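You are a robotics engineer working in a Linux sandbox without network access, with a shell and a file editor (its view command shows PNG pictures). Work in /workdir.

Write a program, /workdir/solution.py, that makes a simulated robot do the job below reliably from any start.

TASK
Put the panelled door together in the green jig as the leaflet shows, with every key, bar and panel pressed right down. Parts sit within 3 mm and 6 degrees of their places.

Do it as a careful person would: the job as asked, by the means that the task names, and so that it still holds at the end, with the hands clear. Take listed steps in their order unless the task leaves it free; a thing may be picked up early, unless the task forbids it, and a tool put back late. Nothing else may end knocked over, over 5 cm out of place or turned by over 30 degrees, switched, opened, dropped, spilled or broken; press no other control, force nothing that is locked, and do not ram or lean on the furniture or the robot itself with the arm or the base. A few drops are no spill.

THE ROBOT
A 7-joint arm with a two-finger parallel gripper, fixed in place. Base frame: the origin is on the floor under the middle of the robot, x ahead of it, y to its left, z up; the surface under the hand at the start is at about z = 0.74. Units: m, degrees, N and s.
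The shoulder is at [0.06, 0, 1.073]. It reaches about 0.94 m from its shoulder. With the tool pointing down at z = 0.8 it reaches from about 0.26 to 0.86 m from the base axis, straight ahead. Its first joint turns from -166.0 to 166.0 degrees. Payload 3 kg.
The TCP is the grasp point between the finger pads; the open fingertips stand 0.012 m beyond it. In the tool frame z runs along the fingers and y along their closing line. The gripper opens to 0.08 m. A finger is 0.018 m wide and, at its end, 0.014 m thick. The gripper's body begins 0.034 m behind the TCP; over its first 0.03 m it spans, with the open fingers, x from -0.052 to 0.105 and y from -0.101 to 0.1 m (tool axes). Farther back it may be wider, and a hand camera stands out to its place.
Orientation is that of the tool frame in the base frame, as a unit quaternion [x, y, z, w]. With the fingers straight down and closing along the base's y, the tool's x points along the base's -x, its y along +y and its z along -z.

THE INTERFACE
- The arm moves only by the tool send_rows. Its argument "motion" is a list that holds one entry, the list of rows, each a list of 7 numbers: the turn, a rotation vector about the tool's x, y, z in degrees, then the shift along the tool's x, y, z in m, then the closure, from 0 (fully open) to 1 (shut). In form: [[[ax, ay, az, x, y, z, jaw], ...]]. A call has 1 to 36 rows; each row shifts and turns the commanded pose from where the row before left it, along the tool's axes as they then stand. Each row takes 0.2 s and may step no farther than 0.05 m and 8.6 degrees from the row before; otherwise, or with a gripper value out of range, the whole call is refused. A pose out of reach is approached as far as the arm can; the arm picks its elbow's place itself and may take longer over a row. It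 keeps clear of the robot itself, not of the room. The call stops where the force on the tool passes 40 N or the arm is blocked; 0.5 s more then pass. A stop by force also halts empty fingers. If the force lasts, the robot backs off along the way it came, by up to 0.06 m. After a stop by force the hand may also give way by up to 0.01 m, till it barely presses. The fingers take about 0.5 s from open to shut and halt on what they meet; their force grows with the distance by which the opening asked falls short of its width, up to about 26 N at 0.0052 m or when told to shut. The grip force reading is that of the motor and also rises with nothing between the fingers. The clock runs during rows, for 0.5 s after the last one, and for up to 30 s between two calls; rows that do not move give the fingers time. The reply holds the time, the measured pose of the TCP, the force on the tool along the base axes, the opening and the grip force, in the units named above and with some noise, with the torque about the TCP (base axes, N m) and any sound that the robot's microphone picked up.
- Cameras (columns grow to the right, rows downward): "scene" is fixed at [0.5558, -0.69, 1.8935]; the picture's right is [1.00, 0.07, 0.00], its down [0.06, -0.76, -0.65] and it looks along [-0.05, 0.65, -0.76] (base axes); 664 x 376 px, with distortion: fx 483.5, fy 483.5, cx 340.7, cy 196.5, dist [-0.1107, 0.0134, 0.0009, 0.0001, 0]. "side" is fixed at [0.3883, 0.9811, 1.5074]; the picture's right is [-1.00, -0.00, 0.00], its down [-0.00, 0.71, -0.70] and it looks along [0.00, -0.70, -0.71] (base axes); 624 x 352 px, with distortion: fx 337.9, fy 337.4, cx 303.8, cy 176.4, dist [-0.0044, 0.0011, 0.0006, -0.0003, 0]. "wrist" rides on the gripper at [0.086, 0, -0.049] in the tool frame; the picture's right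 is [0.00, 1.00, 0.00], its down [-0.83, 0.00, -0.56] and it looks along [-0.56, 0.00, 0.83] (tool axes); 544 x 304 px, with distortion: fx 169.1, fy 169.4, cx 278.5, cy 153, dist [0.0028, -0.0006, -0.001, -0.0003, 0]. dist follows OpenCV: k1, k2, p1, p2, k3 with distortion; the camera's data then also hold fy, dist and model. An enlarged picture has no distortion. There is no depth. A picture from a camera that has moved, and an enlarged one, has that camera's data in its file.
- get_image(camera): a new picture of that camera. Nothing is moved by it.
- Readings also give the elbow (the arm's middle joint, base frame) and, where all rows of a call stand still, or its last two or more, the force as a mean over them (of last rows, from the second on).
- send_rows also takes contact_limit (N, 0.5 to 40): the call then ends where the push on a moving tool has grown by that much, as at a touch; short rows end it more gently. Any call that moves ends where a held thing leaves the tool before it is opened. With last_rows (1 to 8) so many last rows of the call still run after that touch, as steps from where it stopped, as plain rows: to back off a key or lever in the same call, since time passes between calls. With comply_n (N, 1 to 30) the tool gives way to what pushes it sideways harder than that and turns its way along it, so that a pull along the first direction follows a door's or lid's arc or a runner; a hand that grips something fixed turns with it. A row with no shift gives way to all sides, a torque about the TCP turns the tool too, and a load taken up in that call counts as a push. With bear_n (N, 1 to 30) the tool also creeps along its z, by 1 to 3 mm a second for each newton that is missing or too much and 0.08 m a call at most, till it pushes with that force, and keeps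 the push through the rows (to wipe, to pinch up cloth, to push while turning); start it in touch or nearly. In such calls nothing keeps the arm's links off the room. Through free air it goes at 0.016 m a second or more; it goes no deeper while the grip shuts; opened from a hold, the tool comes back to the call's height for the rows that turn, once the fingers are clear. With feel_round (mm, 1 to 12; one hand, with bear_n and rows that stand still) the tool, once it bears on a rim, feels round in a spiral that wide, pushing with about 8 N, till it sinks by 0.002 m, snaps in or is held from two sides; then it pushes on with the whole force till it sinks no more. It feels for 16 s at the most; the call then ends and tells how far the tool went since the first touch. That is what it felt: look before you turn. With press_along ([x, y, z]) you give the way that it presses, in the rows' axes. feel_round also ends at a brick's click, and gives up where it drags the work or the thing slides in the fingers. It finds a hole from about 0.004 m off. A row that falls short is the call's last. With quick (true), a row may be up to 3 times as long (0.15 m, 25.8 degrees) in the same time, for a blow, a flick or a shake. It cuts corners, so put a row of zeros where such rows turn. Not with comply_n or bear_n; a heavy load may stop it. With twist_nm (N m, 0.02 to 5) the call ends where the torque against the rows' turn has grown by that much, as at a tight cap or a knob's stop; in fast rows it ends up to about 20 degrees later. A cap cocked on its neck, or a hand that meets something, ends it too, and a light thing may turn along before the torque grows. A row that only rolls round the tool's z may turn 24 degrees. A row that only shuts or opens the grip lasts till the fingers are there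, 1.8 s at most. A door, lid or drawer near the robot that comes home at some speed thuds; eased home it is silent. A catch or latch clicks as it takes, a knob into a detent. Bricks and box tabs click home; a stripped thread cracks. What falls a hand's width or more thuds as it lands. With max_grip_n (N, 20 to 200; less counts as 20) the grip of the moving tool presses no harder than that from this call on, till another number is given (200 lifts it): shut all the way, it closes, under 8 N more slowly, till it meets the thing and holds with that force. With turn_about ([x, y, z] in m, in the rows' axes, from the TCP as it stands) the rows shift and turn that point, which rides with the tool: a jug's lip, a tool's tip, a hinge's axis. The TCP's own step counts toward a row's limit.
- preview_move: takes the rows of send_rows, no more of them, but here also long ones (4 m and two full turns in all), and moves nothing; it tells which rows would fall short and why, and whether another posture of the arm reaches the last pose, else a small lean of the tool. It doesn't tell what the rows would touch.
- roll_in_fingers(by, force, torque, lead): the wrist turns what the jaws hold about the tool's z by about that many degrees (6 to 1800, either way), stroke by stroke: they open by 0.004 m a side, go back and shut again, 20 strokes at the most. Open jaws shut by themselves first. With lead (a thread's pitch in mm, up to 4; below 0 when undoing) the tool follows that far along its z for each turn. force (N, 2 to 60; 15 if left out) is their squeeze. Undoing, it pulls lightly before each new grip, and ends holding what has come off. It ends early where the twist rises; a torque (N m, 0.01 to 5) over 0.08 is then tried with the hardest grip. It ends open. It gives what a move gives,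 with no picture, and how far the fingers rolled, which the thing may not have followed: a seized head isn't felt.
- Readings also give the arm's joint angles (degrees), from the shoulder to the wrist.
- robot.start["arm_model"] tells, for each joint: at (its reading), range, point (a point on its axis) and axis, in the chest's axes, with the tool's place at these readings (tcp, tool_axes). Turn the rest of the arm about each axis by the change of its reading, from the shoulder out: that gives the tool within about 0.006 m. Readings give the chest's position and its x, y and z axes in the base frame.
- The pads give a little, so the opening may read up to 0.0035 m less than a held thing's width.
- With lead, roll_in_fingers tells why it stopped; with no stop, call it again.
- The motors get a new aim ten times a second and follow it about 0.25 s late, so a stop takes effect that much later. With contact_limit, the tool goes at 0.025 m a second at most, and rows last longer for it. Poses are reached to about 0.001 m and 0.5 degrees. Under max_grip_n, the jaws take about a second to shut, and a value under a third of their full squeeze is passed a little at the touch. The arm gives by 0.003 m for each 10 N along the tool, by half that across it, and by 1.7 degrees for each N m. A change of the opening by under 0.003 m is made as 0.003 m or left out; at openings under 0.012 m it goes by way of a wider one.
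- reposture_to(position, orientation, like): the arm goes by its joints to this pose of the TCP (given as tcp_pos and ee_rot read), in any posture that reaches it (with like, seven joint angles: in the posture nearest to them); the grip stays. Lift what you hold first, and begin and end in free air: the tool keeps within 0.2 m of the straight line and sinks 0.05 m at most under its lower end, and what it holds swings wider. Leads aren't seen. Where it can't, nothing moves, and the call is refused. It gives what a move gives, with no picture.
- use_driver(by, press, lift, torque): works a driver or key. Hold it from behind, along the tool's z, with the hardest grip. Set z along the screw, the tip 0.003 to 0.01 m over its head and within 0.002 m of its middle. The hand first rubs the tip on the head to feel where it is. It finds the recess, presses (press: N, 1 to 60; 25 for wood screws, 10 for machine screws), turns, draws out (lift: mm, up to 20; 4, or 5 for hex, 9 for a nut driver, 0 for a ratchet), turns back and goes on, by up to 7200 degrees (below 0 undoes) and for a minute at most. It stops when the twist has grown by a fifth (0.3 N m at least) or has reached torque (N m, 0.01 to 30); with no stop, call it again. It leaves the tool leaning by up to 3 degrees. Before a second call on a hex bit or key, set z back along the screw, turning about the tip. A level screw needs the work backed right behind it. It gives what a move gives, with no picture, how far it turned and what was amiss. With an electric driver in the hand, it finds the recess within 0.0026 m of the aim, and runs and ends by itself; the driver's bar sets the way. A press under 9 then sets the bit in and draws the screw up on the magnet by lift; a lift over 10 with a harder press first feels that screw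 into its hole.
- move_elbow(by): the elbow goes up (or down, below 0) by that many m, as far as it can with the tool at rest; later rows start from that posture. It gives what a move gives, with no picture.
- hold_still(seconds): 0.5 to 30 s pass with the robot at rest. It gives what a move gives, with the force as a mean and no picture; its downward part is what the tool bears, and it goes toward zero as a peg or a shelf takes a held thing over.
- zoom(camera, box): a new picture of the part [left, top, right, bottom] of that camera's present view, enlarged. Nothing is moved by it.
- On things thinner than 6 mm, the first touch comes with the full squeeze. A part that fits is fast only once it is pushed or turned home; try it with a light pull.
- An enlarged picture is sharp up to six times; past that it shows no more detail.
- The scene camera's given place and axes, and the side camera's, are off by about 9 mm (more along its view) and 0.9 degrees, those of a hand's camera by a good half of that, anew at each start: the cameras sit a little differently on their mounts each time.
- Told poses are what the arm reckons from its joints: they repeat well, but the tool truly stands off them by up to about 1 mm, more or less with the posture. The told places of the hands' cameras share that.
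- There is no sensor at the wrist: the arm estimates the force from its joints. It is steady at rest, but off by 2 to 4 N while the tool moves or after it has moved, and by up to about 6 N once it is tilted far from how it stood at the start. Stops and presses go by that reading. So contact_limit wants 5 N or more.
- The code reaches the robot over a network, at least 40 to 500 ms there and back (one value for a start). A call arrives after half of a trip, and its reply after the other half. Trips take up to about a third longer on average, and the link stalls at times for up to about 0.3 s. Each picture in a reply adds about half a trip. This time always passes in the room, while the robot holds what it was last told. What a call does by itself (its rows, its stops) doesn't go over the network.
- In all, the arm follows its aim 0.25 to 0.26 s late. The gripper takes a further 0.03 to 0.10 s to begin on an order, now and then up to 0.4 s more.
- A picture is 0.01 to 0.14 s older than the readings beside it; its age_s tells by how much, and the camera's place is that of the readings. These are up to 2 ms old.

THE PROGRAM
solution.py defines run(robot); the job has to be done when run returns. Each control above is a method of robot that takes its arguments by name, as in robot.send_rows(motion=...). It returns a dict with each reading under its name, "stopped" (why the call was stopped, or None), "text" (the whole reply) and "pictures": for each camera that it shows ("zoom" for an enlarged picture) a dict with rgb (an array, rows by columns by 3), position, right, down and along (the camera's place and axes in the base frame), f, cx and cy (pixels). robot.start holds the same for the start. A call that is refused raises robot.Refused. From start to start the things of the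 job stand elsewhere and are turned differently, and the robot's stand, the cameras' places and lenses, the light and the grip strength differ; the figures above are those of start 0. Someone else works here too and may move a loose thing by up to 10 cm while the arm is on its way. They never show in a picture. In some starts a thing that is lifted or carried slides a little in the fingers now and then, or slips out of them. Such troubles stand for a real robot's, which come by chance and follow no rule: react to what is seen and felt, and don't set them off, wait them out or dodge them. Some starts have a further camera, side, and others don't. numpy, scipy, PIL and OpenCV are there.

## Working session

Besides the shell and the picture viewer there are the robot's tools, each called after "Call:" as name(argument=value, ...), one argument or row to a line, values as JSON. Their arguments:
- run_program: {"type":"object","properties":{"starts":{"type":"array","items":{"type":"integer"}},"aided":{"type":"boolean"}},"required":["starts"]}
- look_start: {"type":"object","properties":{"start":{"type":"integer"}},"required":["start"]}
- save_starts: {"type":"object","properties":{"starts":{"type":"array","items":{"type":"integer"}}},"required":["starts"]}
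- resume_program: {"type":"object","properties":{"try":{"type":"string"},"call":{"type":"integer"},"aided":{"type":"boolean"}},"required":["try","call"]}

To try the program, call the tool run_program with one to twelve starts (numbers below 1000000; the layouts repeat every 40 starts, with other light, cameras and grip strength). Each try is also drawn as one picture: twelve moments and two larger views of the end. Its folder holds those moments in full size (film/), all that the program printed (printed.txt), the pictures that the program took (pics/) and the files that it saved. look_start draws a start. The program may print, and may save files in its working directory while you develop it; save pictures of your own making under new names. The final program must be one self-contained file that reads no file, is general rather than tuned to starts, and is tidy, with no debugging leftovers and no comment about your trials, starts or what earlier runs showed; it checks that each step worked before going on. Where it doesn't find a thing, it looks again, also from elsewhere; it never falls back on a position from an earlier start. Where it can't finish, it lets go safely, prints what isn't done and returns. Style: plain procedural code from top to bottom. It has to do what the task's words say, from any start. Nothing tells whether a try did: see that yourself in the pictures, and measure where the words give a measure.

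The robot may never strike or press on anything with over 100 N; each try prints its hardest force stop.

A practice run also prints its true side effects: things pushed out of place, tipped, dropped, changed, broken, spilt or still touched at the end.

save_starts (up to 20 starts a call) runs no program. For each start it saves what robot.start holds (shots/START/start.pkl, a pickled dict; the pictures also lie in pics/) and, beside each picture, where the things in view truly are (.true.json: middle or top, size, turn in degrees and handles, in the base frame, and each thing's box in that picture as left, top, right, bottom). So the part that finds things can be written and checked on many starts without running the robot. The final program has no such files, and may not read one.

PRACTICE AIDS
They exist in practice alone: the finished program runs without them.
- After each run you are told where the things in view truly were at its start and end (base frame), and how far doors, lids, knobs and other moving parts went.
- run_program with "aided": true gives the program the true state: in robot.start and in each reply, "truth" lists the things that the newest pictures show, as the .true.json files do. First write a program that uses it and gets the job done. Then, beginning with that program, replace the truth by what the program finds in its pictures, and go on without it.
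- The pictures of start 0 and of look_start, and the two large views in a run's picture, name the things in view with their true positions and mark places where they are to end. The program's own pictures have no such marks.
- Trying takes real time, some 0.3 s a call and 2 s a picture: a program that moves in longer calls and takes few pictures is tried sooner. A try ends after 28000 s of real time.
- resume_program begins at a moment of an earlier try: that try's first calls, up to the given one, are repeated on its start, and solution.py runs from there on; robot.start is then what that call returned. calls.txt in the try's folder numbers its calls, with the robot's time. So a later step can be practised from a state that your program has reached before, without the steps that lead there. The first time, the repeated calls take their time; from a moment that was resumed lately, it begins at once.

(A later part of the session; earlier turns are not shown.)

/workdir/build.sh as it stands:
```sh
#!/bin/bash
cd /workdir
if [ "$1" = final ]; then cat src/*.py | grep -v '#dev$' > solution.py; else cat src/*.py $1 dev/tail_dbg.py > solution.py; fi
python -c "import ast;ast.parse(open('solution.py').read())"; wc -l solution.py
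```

```bash
cd /workdir && cat src/70_handle.py; cat dev/tail_dbg.py; cat resume.sh
```

```text
# ---------------------------------------------------------------- picking up and putting down

def steer(goal, heights, within=0.25):
    """Stops at one height after another over a goal, making up for how the tool stands off, till it is right over it."""
    bias = np.zeros(4)
    for count, height in enumerate(heights):
        spot = lowered(goal, -height)
        if not move(pose(spot[:3, 3] + bias[:3], bias[3]) @ pose(-spot[:3, 3]) @ spot, 5, 2):
            return False
        error = np.r_[(arm['tool'] - spot)[:2, 3], 0, yaw_of(arm['tool'] @ inv(spot))]
        dbg('steer', error)  #dev
        if count and np.abs(error).max() < within:
            break
        bias -= 0.7 * error
    return True


def feel_down(by, limit, step, up=(0, 0, 1)):
    """Lowers the tool till it has gone so far or meets with so much force; tells whether it met it."""
    T = pose(-by * np.array(up)) @ arm['aim']
    send(rows_between(arm['aim'], T, step), contact_limit=limit)
    arm['aim'] = arm['tool'] if arm['stopped'] else T
    dbg('feel', by, 'short', arm['tool'][2, 3] - T[2, 3], arm['force'], str(arm['stopped'])[:40])  #dev
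    return bool(arm['stopped'])


def pick_up(name, T, views, grip, width, play, others):
    """Takes a part by the grip after a last look; tells whether it is in the hand."""
    up = approach(T @ grip)
    fingertips = min(apply(S, model['corners'][0])[:, 2].min() for model, S in fingers_at(T @ grip, width))
    rise = corners_of(name, T)[:, 2].max() - fingertips + 8 if name in ('key', 'oak panel', 'walnut panel') else 19
    jaws(width + 30)
    if not travel(raised(pose(rise * up) @ T @ grip)):
        return False
    view = take('wrist', box_of(name, T, 8), 5)
    T, _ = fit(views + [view], name, T, (1, 1, 1, 2, 2, 2), bodies_of(others))
    agreed = agreement([view], name, T, bodies_of(others))
    if agreed < 0.35:
        T = search([view], name, T, (3, 3, 0, 0, 0, 0), bodies_of(others), view['eye'])
        T, agreed = fit([view], name, T, (1, 1, 1, 1, 1, 1), bodies_of(others))
    dbg('last look', T[:3, 3], lean_of(T), agreed); dbg_draw(view, [(name, T)])  #dev
    if agreed < 0.25:
        return False
    flat = np.abs(box_of(name, levelled(name, T)) - box_of(name, T)).max() < 1
    T = levelled(name, T) if flat else T
    arm['jaw'] = 1 - (width + play) / 80
    if not steer(pose((rise - 4) * up) @ T @ grip, (3, 0)):
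        return False
    feel_down(rise - 4, 8, 3, up)
    if arm['tool'][2, 3] < (T @ grip)[2, 3] + 6.5:
        jaws(0)
    dbg('grip', arm['opening'], untwist(inv(T @ grip) @ arm['tool']), arm['force'])  #dev
    if arm['jaw'] < 1 or not -3.5 < arm['opening'] - width < max(1.5, play - 8):
        let_go(width + play)
        world['wary'] += 6
        return False
    world['wary'] = 0
    held = inv(arm['tool']) @ T
    arm['load'] = (name, levelled(name, pose((0, (inv(grip) - held)[1, 3], 0)) @ held, axis=1))
    arm['width'] = width
    if flat and upright(T) and abs(T[2, 3] - MAT_HEIGHT) < 3:
        world['spots'].append(T[:3, 3])
    return True


def let_go(opening):
    if arm['load']:
        unload()
    jaws(opening)
    move(pose(15 * approach(arm['aim'])) @ arm['aim'], 5)


def look_at_load(points=(), others=()):
    """Finds out how the held part sits in the fingers now; gives the view, or None if the part isn't seen there."""
    if not arm['load']:
        return None
    name, held = arm['load']
    view = take('wrist', np.vstack([box_of(name, arm['tool'] @ held, 9), *points]), 5)
    T, tool, others = view['tool'] @ held, view['tool'], bodies_of(others)
    fits = []
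    for spread, sigma in (((0, 0, 0, 0, 0, 0), (0.5, 0.5, 0.4, 0.5, 0.7, 0.7)), ((0, 0, 9, 0, 12, 0), (0.5, 0.5, 5, 0.5, 5, 0.7)),
                          ((7, 0, 9, 0, 12, 0), (5, 1, 5, 1, 5, 1))):
        fits.append(fit([view], name, search([view], name, T, spread, others, tool), sigma, others, tool, T))
    # One view tells little about distance, so a freer fit has to be clearly better.
    found, agreed = fits[np.argmax([agreed for _, agreed in fits] - np.array([0, 0.12, 0.33]))]
    dbg('load', np.array([f[1] for f in fits]), untwist(inv(tool) @ found @ inv(held))); dbg_draw(view, [(name, found)])  #dev
    if agreed < 0.2:
        return None
    arm['load'] = (name, inv(tool) @ found)
    return view


def put_down(S):
    """Sets the held part down in a pose, by feel."""
    goal = S @ inv(arm['load'][1])
    if travel(raised(goal)) and arm['load']:
        look_at_load()
        name, held = arm['load']
        goal = lowered(goal, corners_of(name, goal @ held)[:, 2].min() - corners_of(name, S)[:, 2].min())
        if not feel_down(arm['aim'][2, 3] - goal[2, 3] - 5, 8, 5):
            feel_down(6.5, 6, 1.2)
        let_go(arm['width'] + 14)


def touch(spot, headings, spread):
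    """Feels down with the fingertips, so far apart, towards a spot; gives the tool's pose at that spot, or None."""
    top = next((hand(spot + (0, 0, 12), h) for h in headings if can_stand(hand(spot + (0, 0, 12), h), spread, [])), None)
    if top is None or not travel(raised(top, 6)):
        return None
    jaws(spread)
    if arm['opening'] > spread + 2:
        let_go(min(arm['opening'] + 10, 80))
        return None
    if not feel_down(arm['tool'][2, 3] - top[2, 3] - 3, 7, 2):
        feel_down(9, 6, 0.7)
    dbg('touch', arm['tool'][2, 3] - top[2, 3])  #dev
    return top


def slide(name, T, way):
    """Slides a part along the table with the fingertips on its top; tells whether they got to it."""
    spot = np.r_[centre_of(name, T)[:2], corners_of(name, T)[:, 2].max()]
    top = touch(spot, across(T), 80 * (world['models'][name]['high'][0] > 60))
    if top is not None:
        send(still(2) + rows_between(arm['aim'], pose(way) @ arm['aim'], 3), bear_n=6)
        dbg('slid', way, arm['tool'][:3, 3] - top[:3, 3], arm['force'], arm['stopped'])  #dev
        arm['aim'] = arm['tool']
        move(raised(arm['aim'], 6), 10)
    return top is not None


def roll(path):
    """Feels for a bar's upper edge at the start of a path and follows the path from there."""
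    jaws(40)
    if travel(raised(path[0])) and steer(path[0], (8, 5, 3)):
        feel_down(6, 5, 0.7)
        if abs(arm['tool'][2, 3] - path[0][2, 3]) < 2.5:
            send([row for start, end in zip(path, path[1:]) for row in rows_between(start, end, 2)])
            arm['aim'] = arm['tool']
        dbg('rolled', arm['tool'][:3, 3] - path[-1][:3, 3], arm['stopped'])  #dev
    move(raised(arm['aim']), 10)


def put_aside(others):
    """Frees the hand: the held part goes to a free spot, or else straight down."""
    name, held = arm['load']
    for S in resting_places(name, levelled(name, arm['tool'] @ held), others):
        if can_stand(S @ inv(held), arm['width'] + 14, others):
            put_down(S)
            break
    if arm['load']:
        feel_down(120, 7, 2.5)
        let_go(arm['width'] + 8)


# ---------------------------------------------------------------- putting in

def roomiest(name, seat):
    """The pose near a seat that leaves a part the most room to its neighbours as they really sit."""
    if name in ('stile', 'rail'):
        return seat
    points = world['models'][name]['points']
    points = points[points[:, 2] < 6] + (0, 0, 2.5)
    points = points[np.min([distance(m, apply(inv(S) @ seat, points)) for m, S in bodies_of(world['placed'].values())], 0) < 2]

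    def squeeze(x):
        moved = apply(seat @ pose((x[0], x[1], 0), x[2]), points)
        gaps = np.min([distance(m, apply(inv(S), moved)) for m, S in bodies_of(world['placed'].values())], 0)
        return np.r_[np.exp(-gaps), 0.3 * x]

    x = least_squares(squeeze, np.zeros(3), bounds=(-1, 1)).x
    dbg('roomiest', x)  #dev
    return seat @ pose((x[0], x[1], 0), x[2])


def line_up(name, seat):
    """Looks at the held part and the door under it; gives the pose of the seat as seen from here, or None."""
    target = world['jig'] @ seat
    view = look_at_load(box_of(name, target, 15), placed_parts())
    if view is None:
        return None
    load = bodies_of([(name, view['tool'] @ arm['load'][1])])
    C = best_motion([view], placed_parts(), target, (4, 4, 0, 0, 0, 0), load, 1.5)
    door = [(part, C @ T) for part, T in placed_parts()]
    C = correction([view], door, target, (0.3, 0.3, 0.2, 0.03, 0.03, 0.06), load, reaches=(4, 3, 2)) @ C
    dbg('door', untwist(inv(target) @ C @ target)); dbg_draw(view, [(name, load[0][1])] + [(n, C @ S) for n, S in placed_parts()])  #dev
    return C @ target


def rub(height, force, twist=0.0):
    """Bears on a part that sticks and works it in growing circles and twists, till the tool is down to a height."""
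    angles = np.radians(np.arange(0, 361, 45))
    for size in (1.2, 1.8, 2.4):
        if arm['tool'][2, 3] > height:
            path = np.pad(size * np.c_[twist * np.sin(2 * angles), np.cos(angles) / 1000, np.sin(angles) / 1000], ((1, 1), (0, 0)))
            send([[0, 0, a, x, y, 0, arm['jaw']] for a, x, y in np.diff(path, axis=0)], bear_n=force)
            dbg('rub', size, force, arm['tool'][:3, 3] - arm['aim'][:3, 3], 'over', arm['tool'][2, 3] - height, arm['force'], arm['stopped'])  #dev
            arm['aim'] = arm['tool']


def lower_in(name, goal):
    """Takes the tool from just over a seat down towards its goal."""
    kit = KIT[name]
    # A rail starts a little outward, so that it slides down between the mitres.
    outward = pose(-1.3 * (goal @ arm['load'][1])[:3, 1] * (name == 'rail'))
    if not steer(lowered(outward @ goal, -kit['entry']), (4.5, 3, 2, 3, 2)):
        return
    if name == 'rail' and not feel_down(arm['tool'][2, 3] - goal[2, 3] - 12.5, 8, 1.5):
        steer(goal, (12, 11.5, 11))
    lowest = goal[2, 3] + kit['short']
    if arm['load']:
        feel_down(arm['tool'][2, 3] - lowest, 10, 1.5)
    dbg('first', arm['tool'][2, 3] - goal[2, 3])  #dev
    if arm['load']:
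        rub(lowest + 3, 8)
    dbg('left', arm['tool'][2, 3] - goal[2, 3], untwist(inv(goal) @ arm['tool']))  #dev


def entered(name, T, S):
    """Whether a part is far enough in its seat to be pressed home. One end of a bar will do: drawn out, it would lift the frame."""
    off = box_of(name, T) - box_of(name, S)
    dbg('off', np.abs(off).max(0))  #dev
    sunk = KIT[name]['entry'] - off[:, 2]
    return np.abs(off[::2, :2]).max() < 3 and (sunk.max() > 1 if 'bar' in name else sunk.min() > 4.5)


def put_in(name, seat):
    """Lowers the held part into its seat and lets go of it there; tells whether it went in."""
    kit = KIT[name]
    for _ in range(3):
        roomy = roomiest(name, seat)
        target = world['jig'] @ roomy
        if not arm['load'] or not travel(raised(target @ inv(arm['load'][1]))) or not look_at_load():
            return False
        if not move(lowered(target @ inv(arm['load'][1]), -kit['entry'] - 6), 5, 2):
            return False
        target = line_up(name, roomy)
        if target is None:
            return False
        lower_in(name, target @ inv(arm['load'][1]))
        view = look_at_load(box_of(name, target, 5), placed_parts())
        if not arm['load']:
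            return False
        if entered(name, (view or arm)['tool'] @ arm['load'][1], target):
            # The fingers open over the frame; within a panel's cell they would wedge and lift it.
            for _ in range(3 * ('panel' in name)):
                over = arm['tool'][2, 3] - world['jig'][2, 3] - 33.5
                if over < -0.8:
                    move(lowered(arm['aim'], over), 2, 1)
            let_go(kit['width'] + 12)
            return True
        move(lowered(arm['aim'], -kit['entry'] - 4), 4)
        check_door()
    return False


def press_at(spot, headings, spread, push, slack):
    """Works the fingertips, so far apart, down to within some slack of a spot; gives how high over it they stay."""
    top = touch(spot, headings, spread)
    if top is None:
        return np.inf
    spot = top[:3, 3]
    # The force grows in stages, so that a tight part slides in rather than snaps.
    for force in range(8, push + 1, 7):
        if push > 8:
            send(still(3), bear_n=force)
        dbg('bear', force, arm['tool'][2, 3] - spot[2], arm['force'], arm['stopped'])  #dev
        rub(spot[2] + slack, force, spread / 40)
    proud = arm['tool'][2, 3] - spot[2]
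    if push > 8:
        send(still(3), bear_n=4)
    arm['aim'] = arm['tool']
    move(raised(top, 10), 10)
    dbg('press', proud)  #dev
    return proud


def press(name, seat):
    """Presses a part down in its seat; tells whether it sits right down."""
    T, kit = world['jig'] @ seat, KIT[name]
    if 'bar' in name:
        spread, headings = 80, across(T)
    else:
        spread, headings = 0, np.r_[yaw_of(arm['aim'] @ turn((0, 180, 0))), bearing_of(T[:3, 3]) + np.array([0, 90, -90, 180])]
    # Heights by touch differ a little from those by sight, alike for all parts.
    usual = np.median(world['touches']) if world['touches'] else 0.4
    end, _, top = world['models'][name]['high']
    proud = press_at(apply(T, (0, 0, top + usual)), headings, spread, kit['push'], 1.2)
    if not -3.5 < proud < 2:
        return False
    world['touches'].append(usual + proud)
    # A tight bar can roll the frame up instead of going home, so it is pressed again with one fingertip holding the frame flat.
    holds = (end - 26, 26 - end) if 'bar' in name else ()
    return all([press_at(apply(T, (x, 0, top + usual + proud)), headings, spread, kit['push'] + 7, 0.3) < 0.8 for x in holds])


def check_door():
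    """Looks at the door and notes where the jig, which may slide, and the parts in it stand now.

    Gives the steps whose stile, rail or bar doesn't look as it should."""
    J = world['jig']
    view = view_of(J[:3, 3], box_of('jig', J, 8), itertools.product((230, 270), yaw_of(J) + np.array([90, -90]), (8, 18)))
    if view is None:
        return []
    load = bodies_of([(arm['load'][0], view['tool'] @ arm['load'][1])] if arm['load'] else [])
    for spread in ((5, 5, 0, 0, 0, 1.5), (30, 30, 0, 0, 0, 8)):
        T = search([view], 'jig', J, spread, bodies_of(placed_parts()[1:]) + load, step=1.5)
        parts = bodies_of((name, T @ seat) for name, seat in world['placed'].values())
        T, agreed = fit([view], 'jig', T, (3, 3, 0.01, 0.001, 0.001, 1), parts + load, reaches=(3, 2))
        dbg('jig', agreed, untwist(inv(J) @ T)[[0, 1, 5]])  #dev
        if agreed > (0.4 if load else 0.6):
            world['jig'] = T
            break
    doubtful = []
    seen = []  #dev
    for step, (name, seat) in world['placed'].items():
        others = bodies_of([('jig', world['jig'])] + [(n, world['jig'] @ S) for n, S in world['placed'].values() if S is not seat])
        drawn = pose(STEPS[step][1], 45 * round(yaw_of(seat) / 45))
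        T, agreed = fit([view], name, world['jig'] @ drawn, (0.5, 0.5, 0.01, 0.01, 0.01, 0.5), others + load, reaches=(3, 2))
        world['placed'][step] = (name, inv(world['jig']) @ T if agreed > 0.3 else drawn)
        if KIT[name]['tint'] == MAPLE and agreed < 0.45:
            doubtful.append(step)
        seen.append(agreed)  #dev
    dbg('parts', np.array(seen), doubtful); dbg_draw(view, placed_parts())  #dev
    return doubtful


import pickle, time, traceback, resource
np.set_printoptions(suppress=True, linewidth=200, precision=2)
DBG = {'views': [], 'draws': [], 'log': [], 'file': None, 't0': time.time()}
def dbg(*a):
    line = ' '.join('%.2f' % x if isinstance(x, float) else str(x) for x in a)
    DBG['file'].write('%d|v%d ' % (len(DBG['log']), len(DBG['views']) - 1) + line + '\n'); DBG['file'].flush()
def dbg_view(v):
    v['n'] = len(DBG['views'])
    DBG['views'].append({k: x for k, x in v.items() if k not in ('image', 'fingers')})
def dbg_draw(v, parts):
    DBG['draws'].append((v['n'], [(n, T.copy()) for n, T in parts]))
def dbg_save():
    pickle.dump(dict(views=DBG['views'], snaps=DBG.get('snaps'), draws=DBG['draws'], log=DBG['log'], start=DBG['start'], world={k: x for k, x in world.items() if k != 'models'},
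                     arm={k: x for k, x in arm.items() if k != 'robot'}), open('dbg.pkl', 'wb'))
def dbg_snap():
    import copy
    n = DBG.get('base', 0) + sum(not isinstance(o, str) for _, _, o in DBG['log'])
    DBG.setdefault('snaps', {})[n] = copy.deepcopy(({k: x for k, x in world.items() if k != 'models'}, {k: x for k, x in arm.items() if k != 'robot'}))
    dbg('-- call', n); dbg_save()
def resume(robot, name, n):
    D = pickle.load(open('/workdir/runs/%s/dbg.pkl' % name, 'rb')); DBG['base'] = n
    w, a = D['snaps'][n]; robot.start = DBG['start'] = D['start']
    world.update({'wary': 0, **w}, models=kit_models()); arm.update(a, robot=robot)
class Rec:
    def __init__(s, r): s.r = r; s.start = r.start; s.Refused = r.Refused
    def __getattr__(s, k):
        def f(**a):
            try: o = getattr(s.r, k)(**a)
            except s.r.Refused as e:
                DBG['log'].append((k, a, str(e))); dbg('REFUSED', k, str(e)[:200]); raise
            DBG['log'].append((k, a, {x: y for x, y in o.items() if x != 'pictures'}))
            if o.get('stopped') and 'contact_limit' not in a: dbg('STOP', k, o['stopped'])
            for w in ('thud', 'sound', 'heard'):
                if w in o.get('text', ''): dbg('TEXT', [l for l in o['text'].split('\n') if w in l]); break
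            if o.get('truth') and 'jig' in world:
                t = o['truth']; t = t['things'] if isinstance(t, dict) else t
                for x in t:
                    c = apply(inv(world['jig']), np.array(x['centre']) * 1000)
                    if 'mitred' in x['name'] and np.abs(c[:2]).max() < 130 and c[2] < 27 and len(world.get('placed', [])) >= 8:
                        key = ('S' if 'stile' in x['name'] else 'R') + '-+'[int(c[:2].sum() > 0)]
                        z = (round(x['foot_top_z'][0] * 1000 - 754), round(x['foot_top_z'][1] * 1000 - 772), x['tilt'])
                        if np.abs(np.subtract(DBG.get(key, (0, 0, 0)), z)).max() > (0 if z == (0, 0, 0) else 1): DBG[key] = z; dbg('BAR', key, z, k)
                    if 'bar' in x['name'] and abs(c[0]) < 45 and abs(c[1]) < 8 and c[2] < 27:
                        key = 'M' if abs(c[0]) < 15 else 'XA' if c[0] < 0 else 'XB'
                        z = (round(x['foot_top_z'][0] * 1000 - (754 if key == 'M' else 759)), round(x['foot_top_z'][1] * 1000 - 772))
                        if DBG.get(key) != z: DBG[key] = z; dbg('BAR', key, z, k)
            return o
        return f
main = run
def run(robot):
    DBG['file'] = open('dbg.txt', 'w'); DBG['start'] = robot.start
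    try: main(Rec(robot))
    except Exception: dbg(traceback.format_exc()); print(traceback.format_exc()[-600:])
    dbg_save()
    print('real', int(time.time() - DBG['t0']), 's; cpu', int(time.process_time()), 's; MB', resource.getrusage(resource.RUSAGE_SELF).ru_maxrss // 1024, 'calls', len(DBG['log']), 'placed', len(world.get('placed', [])))
#!/bin/bash
# usage: resume.sh TRY CALL [python statement]
cd /workdir
printf "\n\ndef run(robot):\n    resume(robot, '$1', $2)\n    ${3:-assemble()}\n" > /tmp/tail_resume.py
./build.sh /tmp/tail_resume.py
```

```bash
cd /workdir && cat src/40_vision.py src/50_jig.py
```

```text
# ---------------------------------------------------------------- pictures

def told_pose(shot):
    T = pose(np.array(shot['position']) * 1000)
    T[:3, :3] = Rotation.from_matrix(np.array([shot['right'], shot['down'], shot['along']]).T).as_matrix()
    return T


def take(camera, points=None, most=4.0):
    """A new view, enlarged round the points (wrist camera only) by no more than most."""
    whole = arm['robot'].start['pictures'][camera]
    size = np.array(whole['rgb'].shape[1::-1])
    middle, span = size / 2, size
    if points is not None:
        lens = {'eye': arm['tool'] @ arm['mount'], 'f': whole['f'], 'centre': (whole['cx'], whole['cy'])}
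        pixels = np.clip(project(lens, points), 0, size)
        span = size * np.clip(((np.ptp(pixels, axis=0) + 12) / size).max(), 1 / most, 1)
        middle = np.clip((pixels.min(0) + pixels.max(0)) / 2, span / 2, size - span / 2)
    box = np.r_[middle - span / 2, middle + span / 2].round().astype(int).tolist()
    shot = arm['robot'].zoom(camera=camera, box=box)['pictures']['zoom']
    view = {'image': shot['rgb'].astype(np.float32), 'f': shot['f'], 'centre': np.array([shot['cx'], shot['cy']]) - 0.5,
            'told': told_pose(shot), 'eye': told_pose(shot), 'fingers': []}
    if camera == 'wrist':
        view.update(reading=arm['tool'], opening=arm['opening'])
        mount_view(view)
    dbg_view(view)  #dev
    return view


def mount_view(view):
    """Works out where the tool, the camera and the fingers truly were."""
    view['tool'] = pose(-arm['offset']) @ view['told'] @ inv(arm['told mount'])
    view['eye'] = view['tool'] @ arm['mount']
    view['fingers'] = fingers_at(view['tool'], view['opening'])


def fingers_at(tool, opening):
    return [(world['models']['finger'], tool @ pose(yaw=a) @ pose((0, opening / 2, 0))) for a in (0, 180)]


def bodies_of(parts):
    return [(world['models'][name], T) for name, T in parts]


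def centre_of(name, T):
    model = world['models'][name]
    return apply(T, (model['low'] + model['high']) / 2)


def project(view, points):
    q = apply(inv(view['eye']), points)
    return q[..., :2] / np.maximum(q[..., 2:], 1) * view['f'] + view['centre']


def in_picture(view, pixels, margin=0):
    return ((pixels > margin) & (pixels < np.array(view['image'].shape[1::-1]) - 1 - margin)).all(-1)


def sample(image, pixels, how=cv2.INTER_LINEAR):
    """The image's values at a two-dimensional array of pixels."""
    pixels = np.clip(pixels, -9, 9999).astype(np.float32)
    return cv2.remap(image, pixels[..., 0], pixels[..., 1], how, borderMode=cv2.BORDER_REPLICATE)


def grid(frame, half, step, z=0.0):
    """Points of a square grid in a frame's plane, rows along its y."""
    x, y = np.meshgrid(*2 * [np.arange(-half, half + step / 2, step)])
    return apply(frame, np.stack([x, y, 0 * x + z], -1))


# ---------------------------------------------------------------- fitting models to edges

def edges_of(view, model, T, others):
    """The edge points of a body that a view shows: their numbers, pixels and normals in the picture."""
    points = apply(T, model['points'])
    pixels = project(view, points)
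    shown = np.flatnonzero(in_picture(view, pixels, 3))
    shown = shown[~hidden(points[shown], view['eye'][:3, 3], [(model, T)] + others + view['fingers'])]
    along = project(view, points[shown] + model['ways'][shown] @ T[:3, :3].T) - pixels[shown]
    return shown, pixels[shown], along[:, ::-1] * (-1, 1)


def outline(view, model, T, others, apart):
    """Numbers and weights of the edge points that lie clear of the next edge by some pixels."""
    shown, pixels, normals = edges_of(view, model, T, others)
    if len(shown) < 3:
        return shown, np.zeros(len(shown))
    length = np.linalg.norm(normals, axis=1) * model['spacing']
    weights = np.minimum(length / 3, 1)
    if apart:
        near = [(m, S) for m, S in others + view['fingers'] if gap_between(model, T, m, S) < 30]
        for m, S in near:
            weights *= ~inside(m, apply(inv(S) @ T, model['points'][shown]), 1.2)
        crowd = np.vstack([pixels] + [edges_of(view, m, S, [(model, T)])[1] for m, S in near])
        offsets = crowd[cKDTree(crowd).query(pixels, min(16, len(crowd)))[1]] - pixels[:, None]
        across = np.abs((offsets * unit(normals)[:, None]).sum(-1))
        along = np.abs((offsets * unit(normals)[:, None, ::-1] * (1, -1)).sum(-1))
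        weights *= np.where(((across > 0.4) & (across < apart) & (along < 1 + 0.6 * length[:, None])).any(1), 0.1, 1)
    return shown, weights


def gap_between(model, T, other, S):
    local = apply(inv(S) @ T, model['points'][::5])
    return np.linalg.norm(np.maximum(0, np.maximum(other['low'] - local, local - other['high'])), axis=1).min()


def edge_offsets(view, points, ways, reach):
    """For each point: how far across its edge the picture has one, how clear that is, and the pixels per mm."""
    pixels = project(view, points)
    along = unit(project(view, points + 0.1 * ways) - pixels)
    normals = along[:, ::-1] * (-1, 1)
    steps = np.arange(-reach - 2, reach + 3)
    line = pixels[:, None] + steps[:, None] * normals[:, None]
    profile = sum(sample(view['image'], line + side * along[:, None], cv2.INTER_CUBIC) for side in (-1.5, 0, 1.5)) / 3
    slope = np.linalg.norm(profile[:, 2:] - profile[:, :-2], axis=-1) / 2
    clear = np.clip((slope[:, 1:-1] - 2) / (4 + 0.05 * profile[:, 2:-2].mean(-1)), 0, 2)
    clear *= (slope[:, 1:-1] >= slope[:, 2:]) & (slope[:, 1:-1] > slope[:, :-2]) & in_picture(view, line[:, 2:-2], 1)
    rows, best = np.arange(len(points)), (clear * np.exp(-2 * (steps[2:-2] / reach) ** 2)).argmax(1)
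    a, b, c = (slope[rows, best + k] for k in range(3))
    offset = steps[best + 2] + np.clip(0.5 * (a - c) / np.minimum(a - 2 * b + c, -1e-6), -1, 1)
    q = apply(inv(view['eye']), points)
    gain = np.c_[normals, -(normals * q[:, :2]).sum(1) / q[:, 2]] * view['f'] / q[:, 2:]
    return offset, np.minimum(clear[rows, best], 1), gain @ view['eye'][:3, :3].T


def edge_equations(view, model, T, seen, reach):
    """Edge points, with their pixels per mm, their offsets from the picture's edges and their weights."""
    shown, weights = seen
    points = apply(T, model['points'][shown])
    offset, clear, gain = edge_offsets(view, points, model['ways'][shown] @ T[:3, :3].T, max(reach, 3))
    return points, gain, offset, 0.3 * weights * clear / (1 + (offset / (0.3 * reach)) ** 2) ** 2


def agreement(views, name, T, others=()):
    """The share of a body's edges that the views bear out; its long edges and those at either end count alike."""
    model, agreed, total = world['models'][name], np.zeros(3), np.zeros(3)
    for view in views:
        shown, weights = outline(view, model, T, list(others), 2.0)
        if len(shown):
            points, ways = model['points'][shown], model['ways'][shown]
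            offset, clear, _ = edge_offsets(view, apply(T, points), ways @ T[:3, :3].T, 3)
            group = np.where(np.abs(ways[:, 0]) > 0.9, 2, points[:, 0] > 0)
            agreed += np.bincount(group, weights * clear * np.exp(-0.5 * (offset / 0.8) ** 2), 3)
            total += np.bincount(group, weights, 3)
    return np.cbrt(np.prod((agreed + 2 * agreed.sum() / (total.sum() + 2)) / (total + 2)))


def jacobian_in(frame, points, gain):
    """How the offsets change with a twist given in a frame."""
    local = gain @ frame[:3, :3]
    return np.c_[local, np.radians(np.cross(apply(inv(frame), points), local))]


def correction(views, parts, frame, sigma, others=(), start=np.eye(4), reaches=(6, 4, 3, 2)):
    """The small motion, held back by sigma (a twist in the frame), that lays parts on the edges in the views."""
    stiffness, C = np.array(sigma, float) ** -2, start
    for reach in reaches:
        moved = [(model, C @ T) for model, T in bodies_of(parts)]
        seen = [(view, k, outline(view, *moved[k], moved[:k] + moved[k + 1:] + list(others), 2.5 * (reach <= 3)))
                for view in views for k in range(len(parts))]
        for _ in range(3):
            H, b = np.diag(stiffness), -stiffness * untwist(inv(frame) @ C @ frame)
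            for view, k, edges in seen:
                if len(edges[0]):
                    points, gain, offset, weight = edge_equations(view, moved[k][0], C @ parts[k][1], edges, reach)
                    J = jacobian_in(frame, points, gain)
                    H, b = H + J.T @ (J * weight[:, None]), b + J.T @ (weight * offset)
            C = frame @ twist(np.linalg.solve(H, b)) @ inv(frame) @ C
    return C


def fit(views, name, T, sigma, others=(), frame=None, prior=None, reaches=(6, 4, 3, 2)):
    """A body's pose refined from T, held near the prior, and how well the views agree with it."""
    prior = T if prior is None else prior
    frame = pose(centre_of(name, prior) - prior[:3, 3]) @ prior if frame is None else frame
    T = correction(views, [(name, prior)], frame, sigma, others, T @ inv(prior), reaches) @ prior
    return T, agreement(views, name, T, others)


def edge_maps(view, blur):
    """How clearly an edge of each of twelve directions runs through each pixel."""
    if ('maps', blur) not in view:
        image = cv2.GaussianBlur(view['image'], (0, 0), 0.8)
        gx, gy = (cv2.Sobel(image, -1, k, 1 - k, scale=1 / 8) for k in (1, 0))
        xx, xy, yy = (cv2.GaussianBlur((a * b).sum(-1), (0, 0), 1) for a, b in ((gx, gx), (gx, gy), (gy, gy)))
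        level = xx + yy + (4 + 0.06 * image.mean(-1)) ** 2
        maps = [((xx - yy) * np.cos(a) + 2 * xy * np.sin(a)) / level for a in np.radians(np.arange(0, 360, 30))]
        maps = [cv2.GaussianBlur((np.maximum(m, 0) ** 2).astype(np.float32), (0, 0), blur) for m in maps]
        view['maps', blur] = np.pad(maps, ((0, 0), (1, 1), (1, 1)))
    return view['maps', blur]


def best_motion(views, parts, frame, spread, others=(), step=2.5):
    """The motion within a spread (a twist in the frame), tried in steps of some pixels, after which the parts' edges match best."""
    bodies, seen = bodies_of(parts), []
    for view in views:
        rows = []
        for k, (model, T) in enumerate(bodies):
            shown, weights = outline(view, model, T, bodies[:k] + bodies[k + 1:] + list(others), 0)
            rows.append(np.c_[apply(T, model['points'][shown]), apply(T, (model['points'] + model['ways'])[shown]), weights])
        rows = np.vstack(rows)
        seen += [(view, *np.split(rows[::1 + len(rows) // 250], (3, 6), 1))] * (len(rows) > 5)
    if not seen:
        return np.eye(4)
    (view, points, _, _), ranges = seen[0], []
    for axis, reach in zip(np.eye(6), spread):
        moved = project(view, apply(frame @ twist(axis) @ inv(frame), points)) - project(view, points)
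        ranges.append(np.linspace(-reach, reach, 1 + 2 * int(np.ceil(reach * np.linalg.norm(moved, axis=1).mean() / step))))
    if np.prod([len(r) for r in ranges]) > 30000:
        C = best_motion(views, parts, frame, spread, others, 1.4 * step)
        return best_motion(views, [(name, C @ T) for name, T in parts], frame, [np.ptp(r[:2]) * 0.9 for r in ranges], others, step) @ C
    twists = np.stack(np.meshgrid(*ranges), -1).reshape(-1, 6)
    motions = np.tile(np.eye(4), (len(twists), 1, 1))
    motions[:, :3, :3], motions[:, :3, 3] = Rotation.from_rotvec(twists[:, 3:], degrees=True).as_matrix(), twists[:, :3]
    motions = frame @ motions @ inv(frame)
    score = np.zeros(len(motions))
    for view, points, tips, weights in seen:
        maps = edge_maps(view, round(0.4 * step, 1))
        ends = np.c_[np.vstack([points, tips]), np.ones(2 * len(points))]
        for first in range(0, len(motions), 3000):
            q = (inv(view['eye']) @ motions[first:first + 3000])[:, :3].astype(np.float32) @ ends.T.astype(np.float32)
            (u, u2), (v, v2) = (np.split(q[:, k] / np.maximum(q[:, 2], 1) * view['f'], 2, 1) for k in (0, 1))
            way = np.round(np.arctan2(u2 - u, v - v2) * 12 / np.pi).astype(int) % 12
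            column = np.clip(u + view['centre'][0] + 1.5, 0, maps.shape[2] - 1).astype(int)
            row = np.clip(v + view['centre'][1] + 1.5, 0, maps.shape[1] - 1).astype(int)
            score[first:first + 3000] += maps[way, row, column] @ weights[:, 0]
    return motions[score.argmax()]


def search(views, name, T, spread, others=(), frame=None, step=2.5):
    """The pose within a spread (a twist in the frame) at which a body's edges match best."""
    frame = pose(centre_of(name, T) - T[:3, 3]) @ T if frame is None else frame
    return best_motion(views, [(name, T)], frame, spread, others, step) @ T


# ---------------------------------------------------------------- the jig and the hand camera

def best_matches(plan, pattern, yaws):
    """For each point of a plan view, how well a pattern matches at the best of the yaws, and that yaw."""
    best, at = np.full(plan.shape, -9, np.float32), np.zeros(plan.shape)
    for yaw in yaws:
        spin = cv2.getRotationMatrix2D((len(pattern) // 2,) * 2, -float(yaw), 1)
        score = cv2.filter2D(plan, -1, cv2.warpAffine(pattern, spin, pattern.shape), borderType=cv2.BORDER_REPLICATE)
        at[score > best] = yaw
        best = np.maximum(best, score)
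    return best, at


def green_plate(view, middle, half):
    """The likeliest pose of the jig in a view, from its colour, and how well it matches."""
    ground = grid(pose((*middle, JIG_HEIGHT)), half, 5)
    pixels = project(view, ground)
    r, g, b = np.log(sample(cv2.blur(view['image'], (3, 3)), pixels) + 8).transpose(2, 0, 1)
    green = np.clip(np.minimum(g - r + 0.45 * (g - b) - 0.03, g - b - 0.08) / 0.1, 0, 1) * in_picture(view, pixels)
    local, model = grid(np.eye(4), 230, 5), world['models']['jig']
    bare = inside(model, local - (0, 0, 1)) & ~inside(model, local + (0, 0, 1))
    pattern = (2 * bare - 1.0 * inside(model, local - (0, 0, 1), 20)) / bare.sum()
    score, yaws = best_matches(green, pattern.astype(np.float32), range(0, 180, 2))
    J = pose(ground.reshape(-1, 3)[score.argmax()], yaws.flat[score.argmax()])
    return J @ pose(yaw=180 * (J[:2, 1] @ J[:2, 3] < 0)), score.max()


def sighting(view, T):
    """The jig as one view has it: the tool's pose, the jig's pose in the camera, and the weight of that."""
    model = world['models']['jig']
    points, gain, _, weight = edge_equations(view, model, T, outline(view, model, T, [], 2.5), 2)
    A = jacobian_in(T, points, gain)
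    spread = np.linalg.inv(A.T @ (A * weight[:, None])) + np.diag([0.2] * 3 + [0.03] * 3) ** 2
    return view['tool'], inv(view['eye']) @ T, np.linalg.cholesky(np.linalg.inv(spread)).T


def mount_misfit(x, J, sightings):
    J, mount = J @ twist(x[6:]), arm['told mount'] @ twist(x[:6])
    errors = [weight @ untwist(inv(tool @ mount @ seen) @ J) for tool, seen, weight in sightings]
    return np.hstack(errors + [x[:3] / 8, x[3:6], J[:2, 2] / 0.001])


def calibrate(views, J):
    """Finds the hand camera's true mount and the jig's pose from several views of the jig; None if they disagree."""
    turns = np.vstack([np.c_[np.eye(3), v['reading'][:3, :3]] for v in views] + [0.3 * np.eye(3, 6)])
    shifts = np.hstack([(v['told'] - v['reading'])[:3, 3] for v in views] + [np.zeros(3)])
    arm['offset'], place = np.split(np.linalg.lstsq(turns, shifts, rcond=None)[0], 2)
    arm['told mount'] = arm['mount'] = pose(place)
    arm['mount'][:3, :3] = Rotation.from_matrix([(inv(v['reading']) @ v['told'])[:3, :3] for v in views]).mean().as_matrix()
    for doubt in (24, 8, 3, 0):
        sightings = []
        for view in views:
            mount_view(view)
            T = search([view], 'jig', J, doubt * np.array([1, 1, 0.7, 0, 0, 0.12]), step=1.5 + doubt / 10)
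            T, agreed = fit([view], 'jig', T, (3, 3, 3, 0.3, 0.3, 1), reaches=(6, 4, 3, 2) if doubt > 3 else (3, 2))
            if agreed > 0.5:
                sightings.append(sighting(view, T))
        if len(sightings) < 3:
            return None
        best = least_squares(mount_misfit, np.zeros(12), args=(J, sightings), loss='soft_l1', f_scale=2)
        J, arm['mount'] = J @ twist(best.x[6:]), arm['told mount'] @ twist(best.x[:6])
    for view in views:
        mount_view(view)
    return J if len(sightings) > 3 and np.mean(best.fun ** 2) < 4 else None


def box_of(name, T, margin=0.0):
    """The corners of a box round a body."""
    model = world['models'][name]
    return apply(T, list(itertools.product(*zip(model['low'] - margin, model['high'] + margin))))


def set_jig(J):
    """Takes a pose for the jig, and keeps the room behind it free till the leaflet is found."""
    world.update(jig=J, leaflet=J @ pose((0, 160, TABLE_HEIGHT - JIG_HEIGHT)) @ turn((60, 0, 0)))


def find_jig():
    """Finds the jig and the leaflet, and calibrates the hand camera on the jig; tells whether that worked."""
    cameras = [camera for camera in ('scene', 'side') if camera in arm['robot'].start['pictures']]
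    for attempt in range(4):
        J, match = green_plate(take(cameras[attempt % len(cameras)]), (400, 0), 800)
        if match < 0.45:
            aside = hand((350, 300 * (-1) ** attempt, 1100), 0)
            swing(aside, posture(aside))
            continue
        set_jig(J)
        heading = yaw_of(J) + 90
        wide = view_of(J[:3, 3], None, itertools.product((390, 430, 350), (heading, bearing_of(J[:3, 3])), (8, 0, 18)))
        J, match = green_plate(wide, J[:2, 3], 300) if wide else (J, 0)
        if match < 0.45:
            continue
        set_jig(J)
        stands = ((-110, 0, (6, 16)), (110, 0, (6, 16)), (0, 0, (3, 13)), (0, 0, (32, 24, 16)), (0, 90, (24, 14, 4)),
                  (0, -70, (24, 14, 4)), (0, 170, (9, 18, 0)))
        views = [view_of(apply(J, (along, 0, 0)), box_of('jig', J, 15),
                         itertools.product((270, 300, 330), [heading + turned + 7 * attempt], slants))
                 for along, turned, slants in stands]
        views = [view for view in views if view]
        J = calibrate(views, J) if len(views) > 3 else None
        if J is not None:
            set_jig(J)
            mount_view(wide)
            foot = J @ pose((0, 205, TABLE_HEIGHT - JIG_HEIGHT))
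            T = search([wide], 'leaflet', foot @ turn((60, 0, 0)), (110, 60, 0, 0, 0, 14), frame=foot, step=3)
            T, agreed = fit([wide] + views, 'leaflet', T, (9, 9, 1, 1, 0.2, 3), frame=foot, reaches=(8, 6, 4, 3))
            dbg('leaflet', (inv(J) @ T)[:3, 3], agreed, 'J', J[:3, 3], 'X', untwist(inv(arm['told mount']) @ arm['mount']))  #dev
            if agreed > 0.2:
                world['leaflet'] = T
            return True
    return False
```

```bash
cd /workdir && ./build.sh && cat dev/tail_r2.py && cat dev/odd.py && ls runs | tail -20
```

```text
1671 solution.py


def true_bar(near):
    take('wrist')
    t = DBG['log'][-1][2]['truth']; t = t['things'] if isinstance(t, dict) else t
    x = min((x for x in t if 'cross' in x['name']), key=lambda x: np.linalg.norm(np.array(x['centre']) * 1000 - near))
    return np.array(x['centre']) * 1000, x['yaw'], x['tilt'], x['foot_top_z']


def try_roll(T, sign, d, bite, last, opening=40):
    name = 'cross bar'
    frame = pose(centre_of(name, T), yaw_of(T) + 180 * (sign < 0))
    x, y, z = apply(inv(frame), corners_of(name, T)).T
    h = min((0, 180), key=lambda h: -np.cos(np.radians(yaw_of(frame) + h - bearing_of(T[:3, 3]) - 30)))
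    top = frame @ hand((0, y.max() - d - opening / 2, z.max() + 12), h)
    jaws(opening)
    travel(raised(top))
    steer(top, (8, 5, 3))
    feel_down(9, 5, 0.7)
    dbg('touched', arm['tool'][2, 3] - top[2, 3], arm['force'])
    arc = [apply(turn((-a, 0, 0)), (0, -d, np.ptp(z) - bite)) - (0, -d, np.ptp(z)) for a in range(0, last + 1, 10)]
    path = [arm['aim']] + [pose(frame[:3, :3] @ p) @ arm['aim'] for p in arc + [arc[-1] + (0, 8, 0)]]
    send(sum((rows_between(a, b, 2) for a, b in zip(path, path[1:])), []))
    arm['aim'] = arm['tool']
    dbg('rolled', arm['tool'][2, 3] - top[2, 3], arm['force'], arm['stopped'])
    move(raised(arm['aim']), 10)
    return frame @ pose((0, y.max(), z.min())) @ turn((-90, 0, 0)) @ pose((0, -y.max(), -z.min())) @ inv(frame) @ T


def run(robot):
    wake(robot)
    world.update(models=kit_models(), placed={}, loose=[], absent=[], spots=[], touches=[], wary=0)
    find_jig()
    for step in (0, 1, 2, 3):
        for _ in range(4):
            if fetch_and_fit(step): break
    name = 'cross bar'
    T, views = locate(name); others = placed_parts() + world['loose']
    grip, width, play, S = plan_fitting(name, T, pose(*STEPS[9][1:]), others)
    pick_up(name, T, views, grip, width, play, others)
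    a, b = world['spots'][2:4]
    along = np.degrees(np.arctan2(*(b - a)[1::-1])) + 90
    S = min((pose(a, along + k) for k in (0, 180)), key=lambda S: abs(posture(S @ grip)[6] + 30) if posture(S @ grip) is not None else 999)
    put_down(S)
    T = S
    out = []
    for k, (overlap, extra, rise) in enumerate([(d, b, 70) for d, b in ((4.5, 1.2), (3.5, 1.2), (5.5, 1.2), (4.5, 2.2)) for _ in range(4)]):
        views = close_views(name, T, (-35, 35))
        c, yaw, tilt, zz = true_bar(centre_of(name, T))
        # the true pose, from the truth's centre and the best of the four rolls
        level = pose(c, yaw + 180 * (np.cos(np.radians(yaw - yaw_of(T))) < 0)) @ pose(-centre_of(name, np.eye(4)))
        fits = [fit(views, name, about_centre(name, level, (r, 0, 0)), (1, 1, 1, 1, 1, 1), bodies_of(others)) for r in (0, 90, 180, 270)]
        T = levelled(name, max(fits[1::2] if 45 < tilt < 135 else fits[::2], key=lambda f: f[1])[0])
        for view in views: dbg_draw(view, [(name, T)])
        dbg('state', k, c, yaw, tilt, zz, np.array([f[1] for f in fits]))
        sign = -np.sign((centre_of(name, T) - a) @ pose(yaw=yaw_of(T))[:3, 1] + 14 * (k % 2 - 0.5) * 0 - (12 if k % 6 < 3 else -12) * 2)
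        T = try_roll(T, sign, overlap, extra, rise)
        c2, yaw2, tilt2, zz = true_bar(centre_of(name, T))
        print(k, (overlap, extra, rise), 'tilt', tilt, '->', tilt2, 'moved', np.linalg.norm(c2 - c).round(1), 'yaw', yaw2 - yaw, np.array([f[1] for f in fits]))
exec(open('/workdir/dev/lib.py').read())
import re
HOME={'stile':(0,18),'rail':(0,18),'middle':(0,18),'cross':(5,18),'key':(5,30),'panel':(5,25)}
def state(o,J):
    t=o['truth']; t=t['things'] if isinstance(t,dict) else t
    s=''; n=0
    for x in t:
        c=apply(inv(J),np.array(x['centre'])*1000)
        if abs(c[0])<135 and abs(c[1])<100 and c[2]<45:
            k=[k for k in HOME if k in x['name']]
            if not k: continue
            n+=1
            d=np.round(np.array(x['foot_top_z'])*1000-754-HOME[k[0]])
            if np.abs(d).max()>1 or x['tilt']>1: s+=' %s(%.0f %.0f|%d,%d t%d)'%(k[0][0].upper(),c[0],c[1],*d,x['tilt'])
    return '%d:%s'%(n,s)
for run in sys.argv[1:]:
    D=load(run); txt=open(f'/workdir/runs/{run}/dbg.txt').read(); old=''; out=run
    for m in re.finditer(r'^(\d+)\|v\d+ parts',txt,re.M):
        o=D['log'][int(m.group(1))-1][2]
        if isinstance(o,str) or not o.get('truth'): continue
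        s=state(o,world['jig'])
        if s.split(':')[1]!=old: out+='\n   @%s %s'%(m.group(1),s)
        old=s.split(':')[1]
    print(out)
045_start80
045_start83
045_start84
045_start86
045_start88
045_start89
045_start91
045_start92
045_start94
045_start96
045_start97
045_start99
046_start2
046_start25
046_start7
047_start2
047_start7
048_start2
048_start25
048_start7
```

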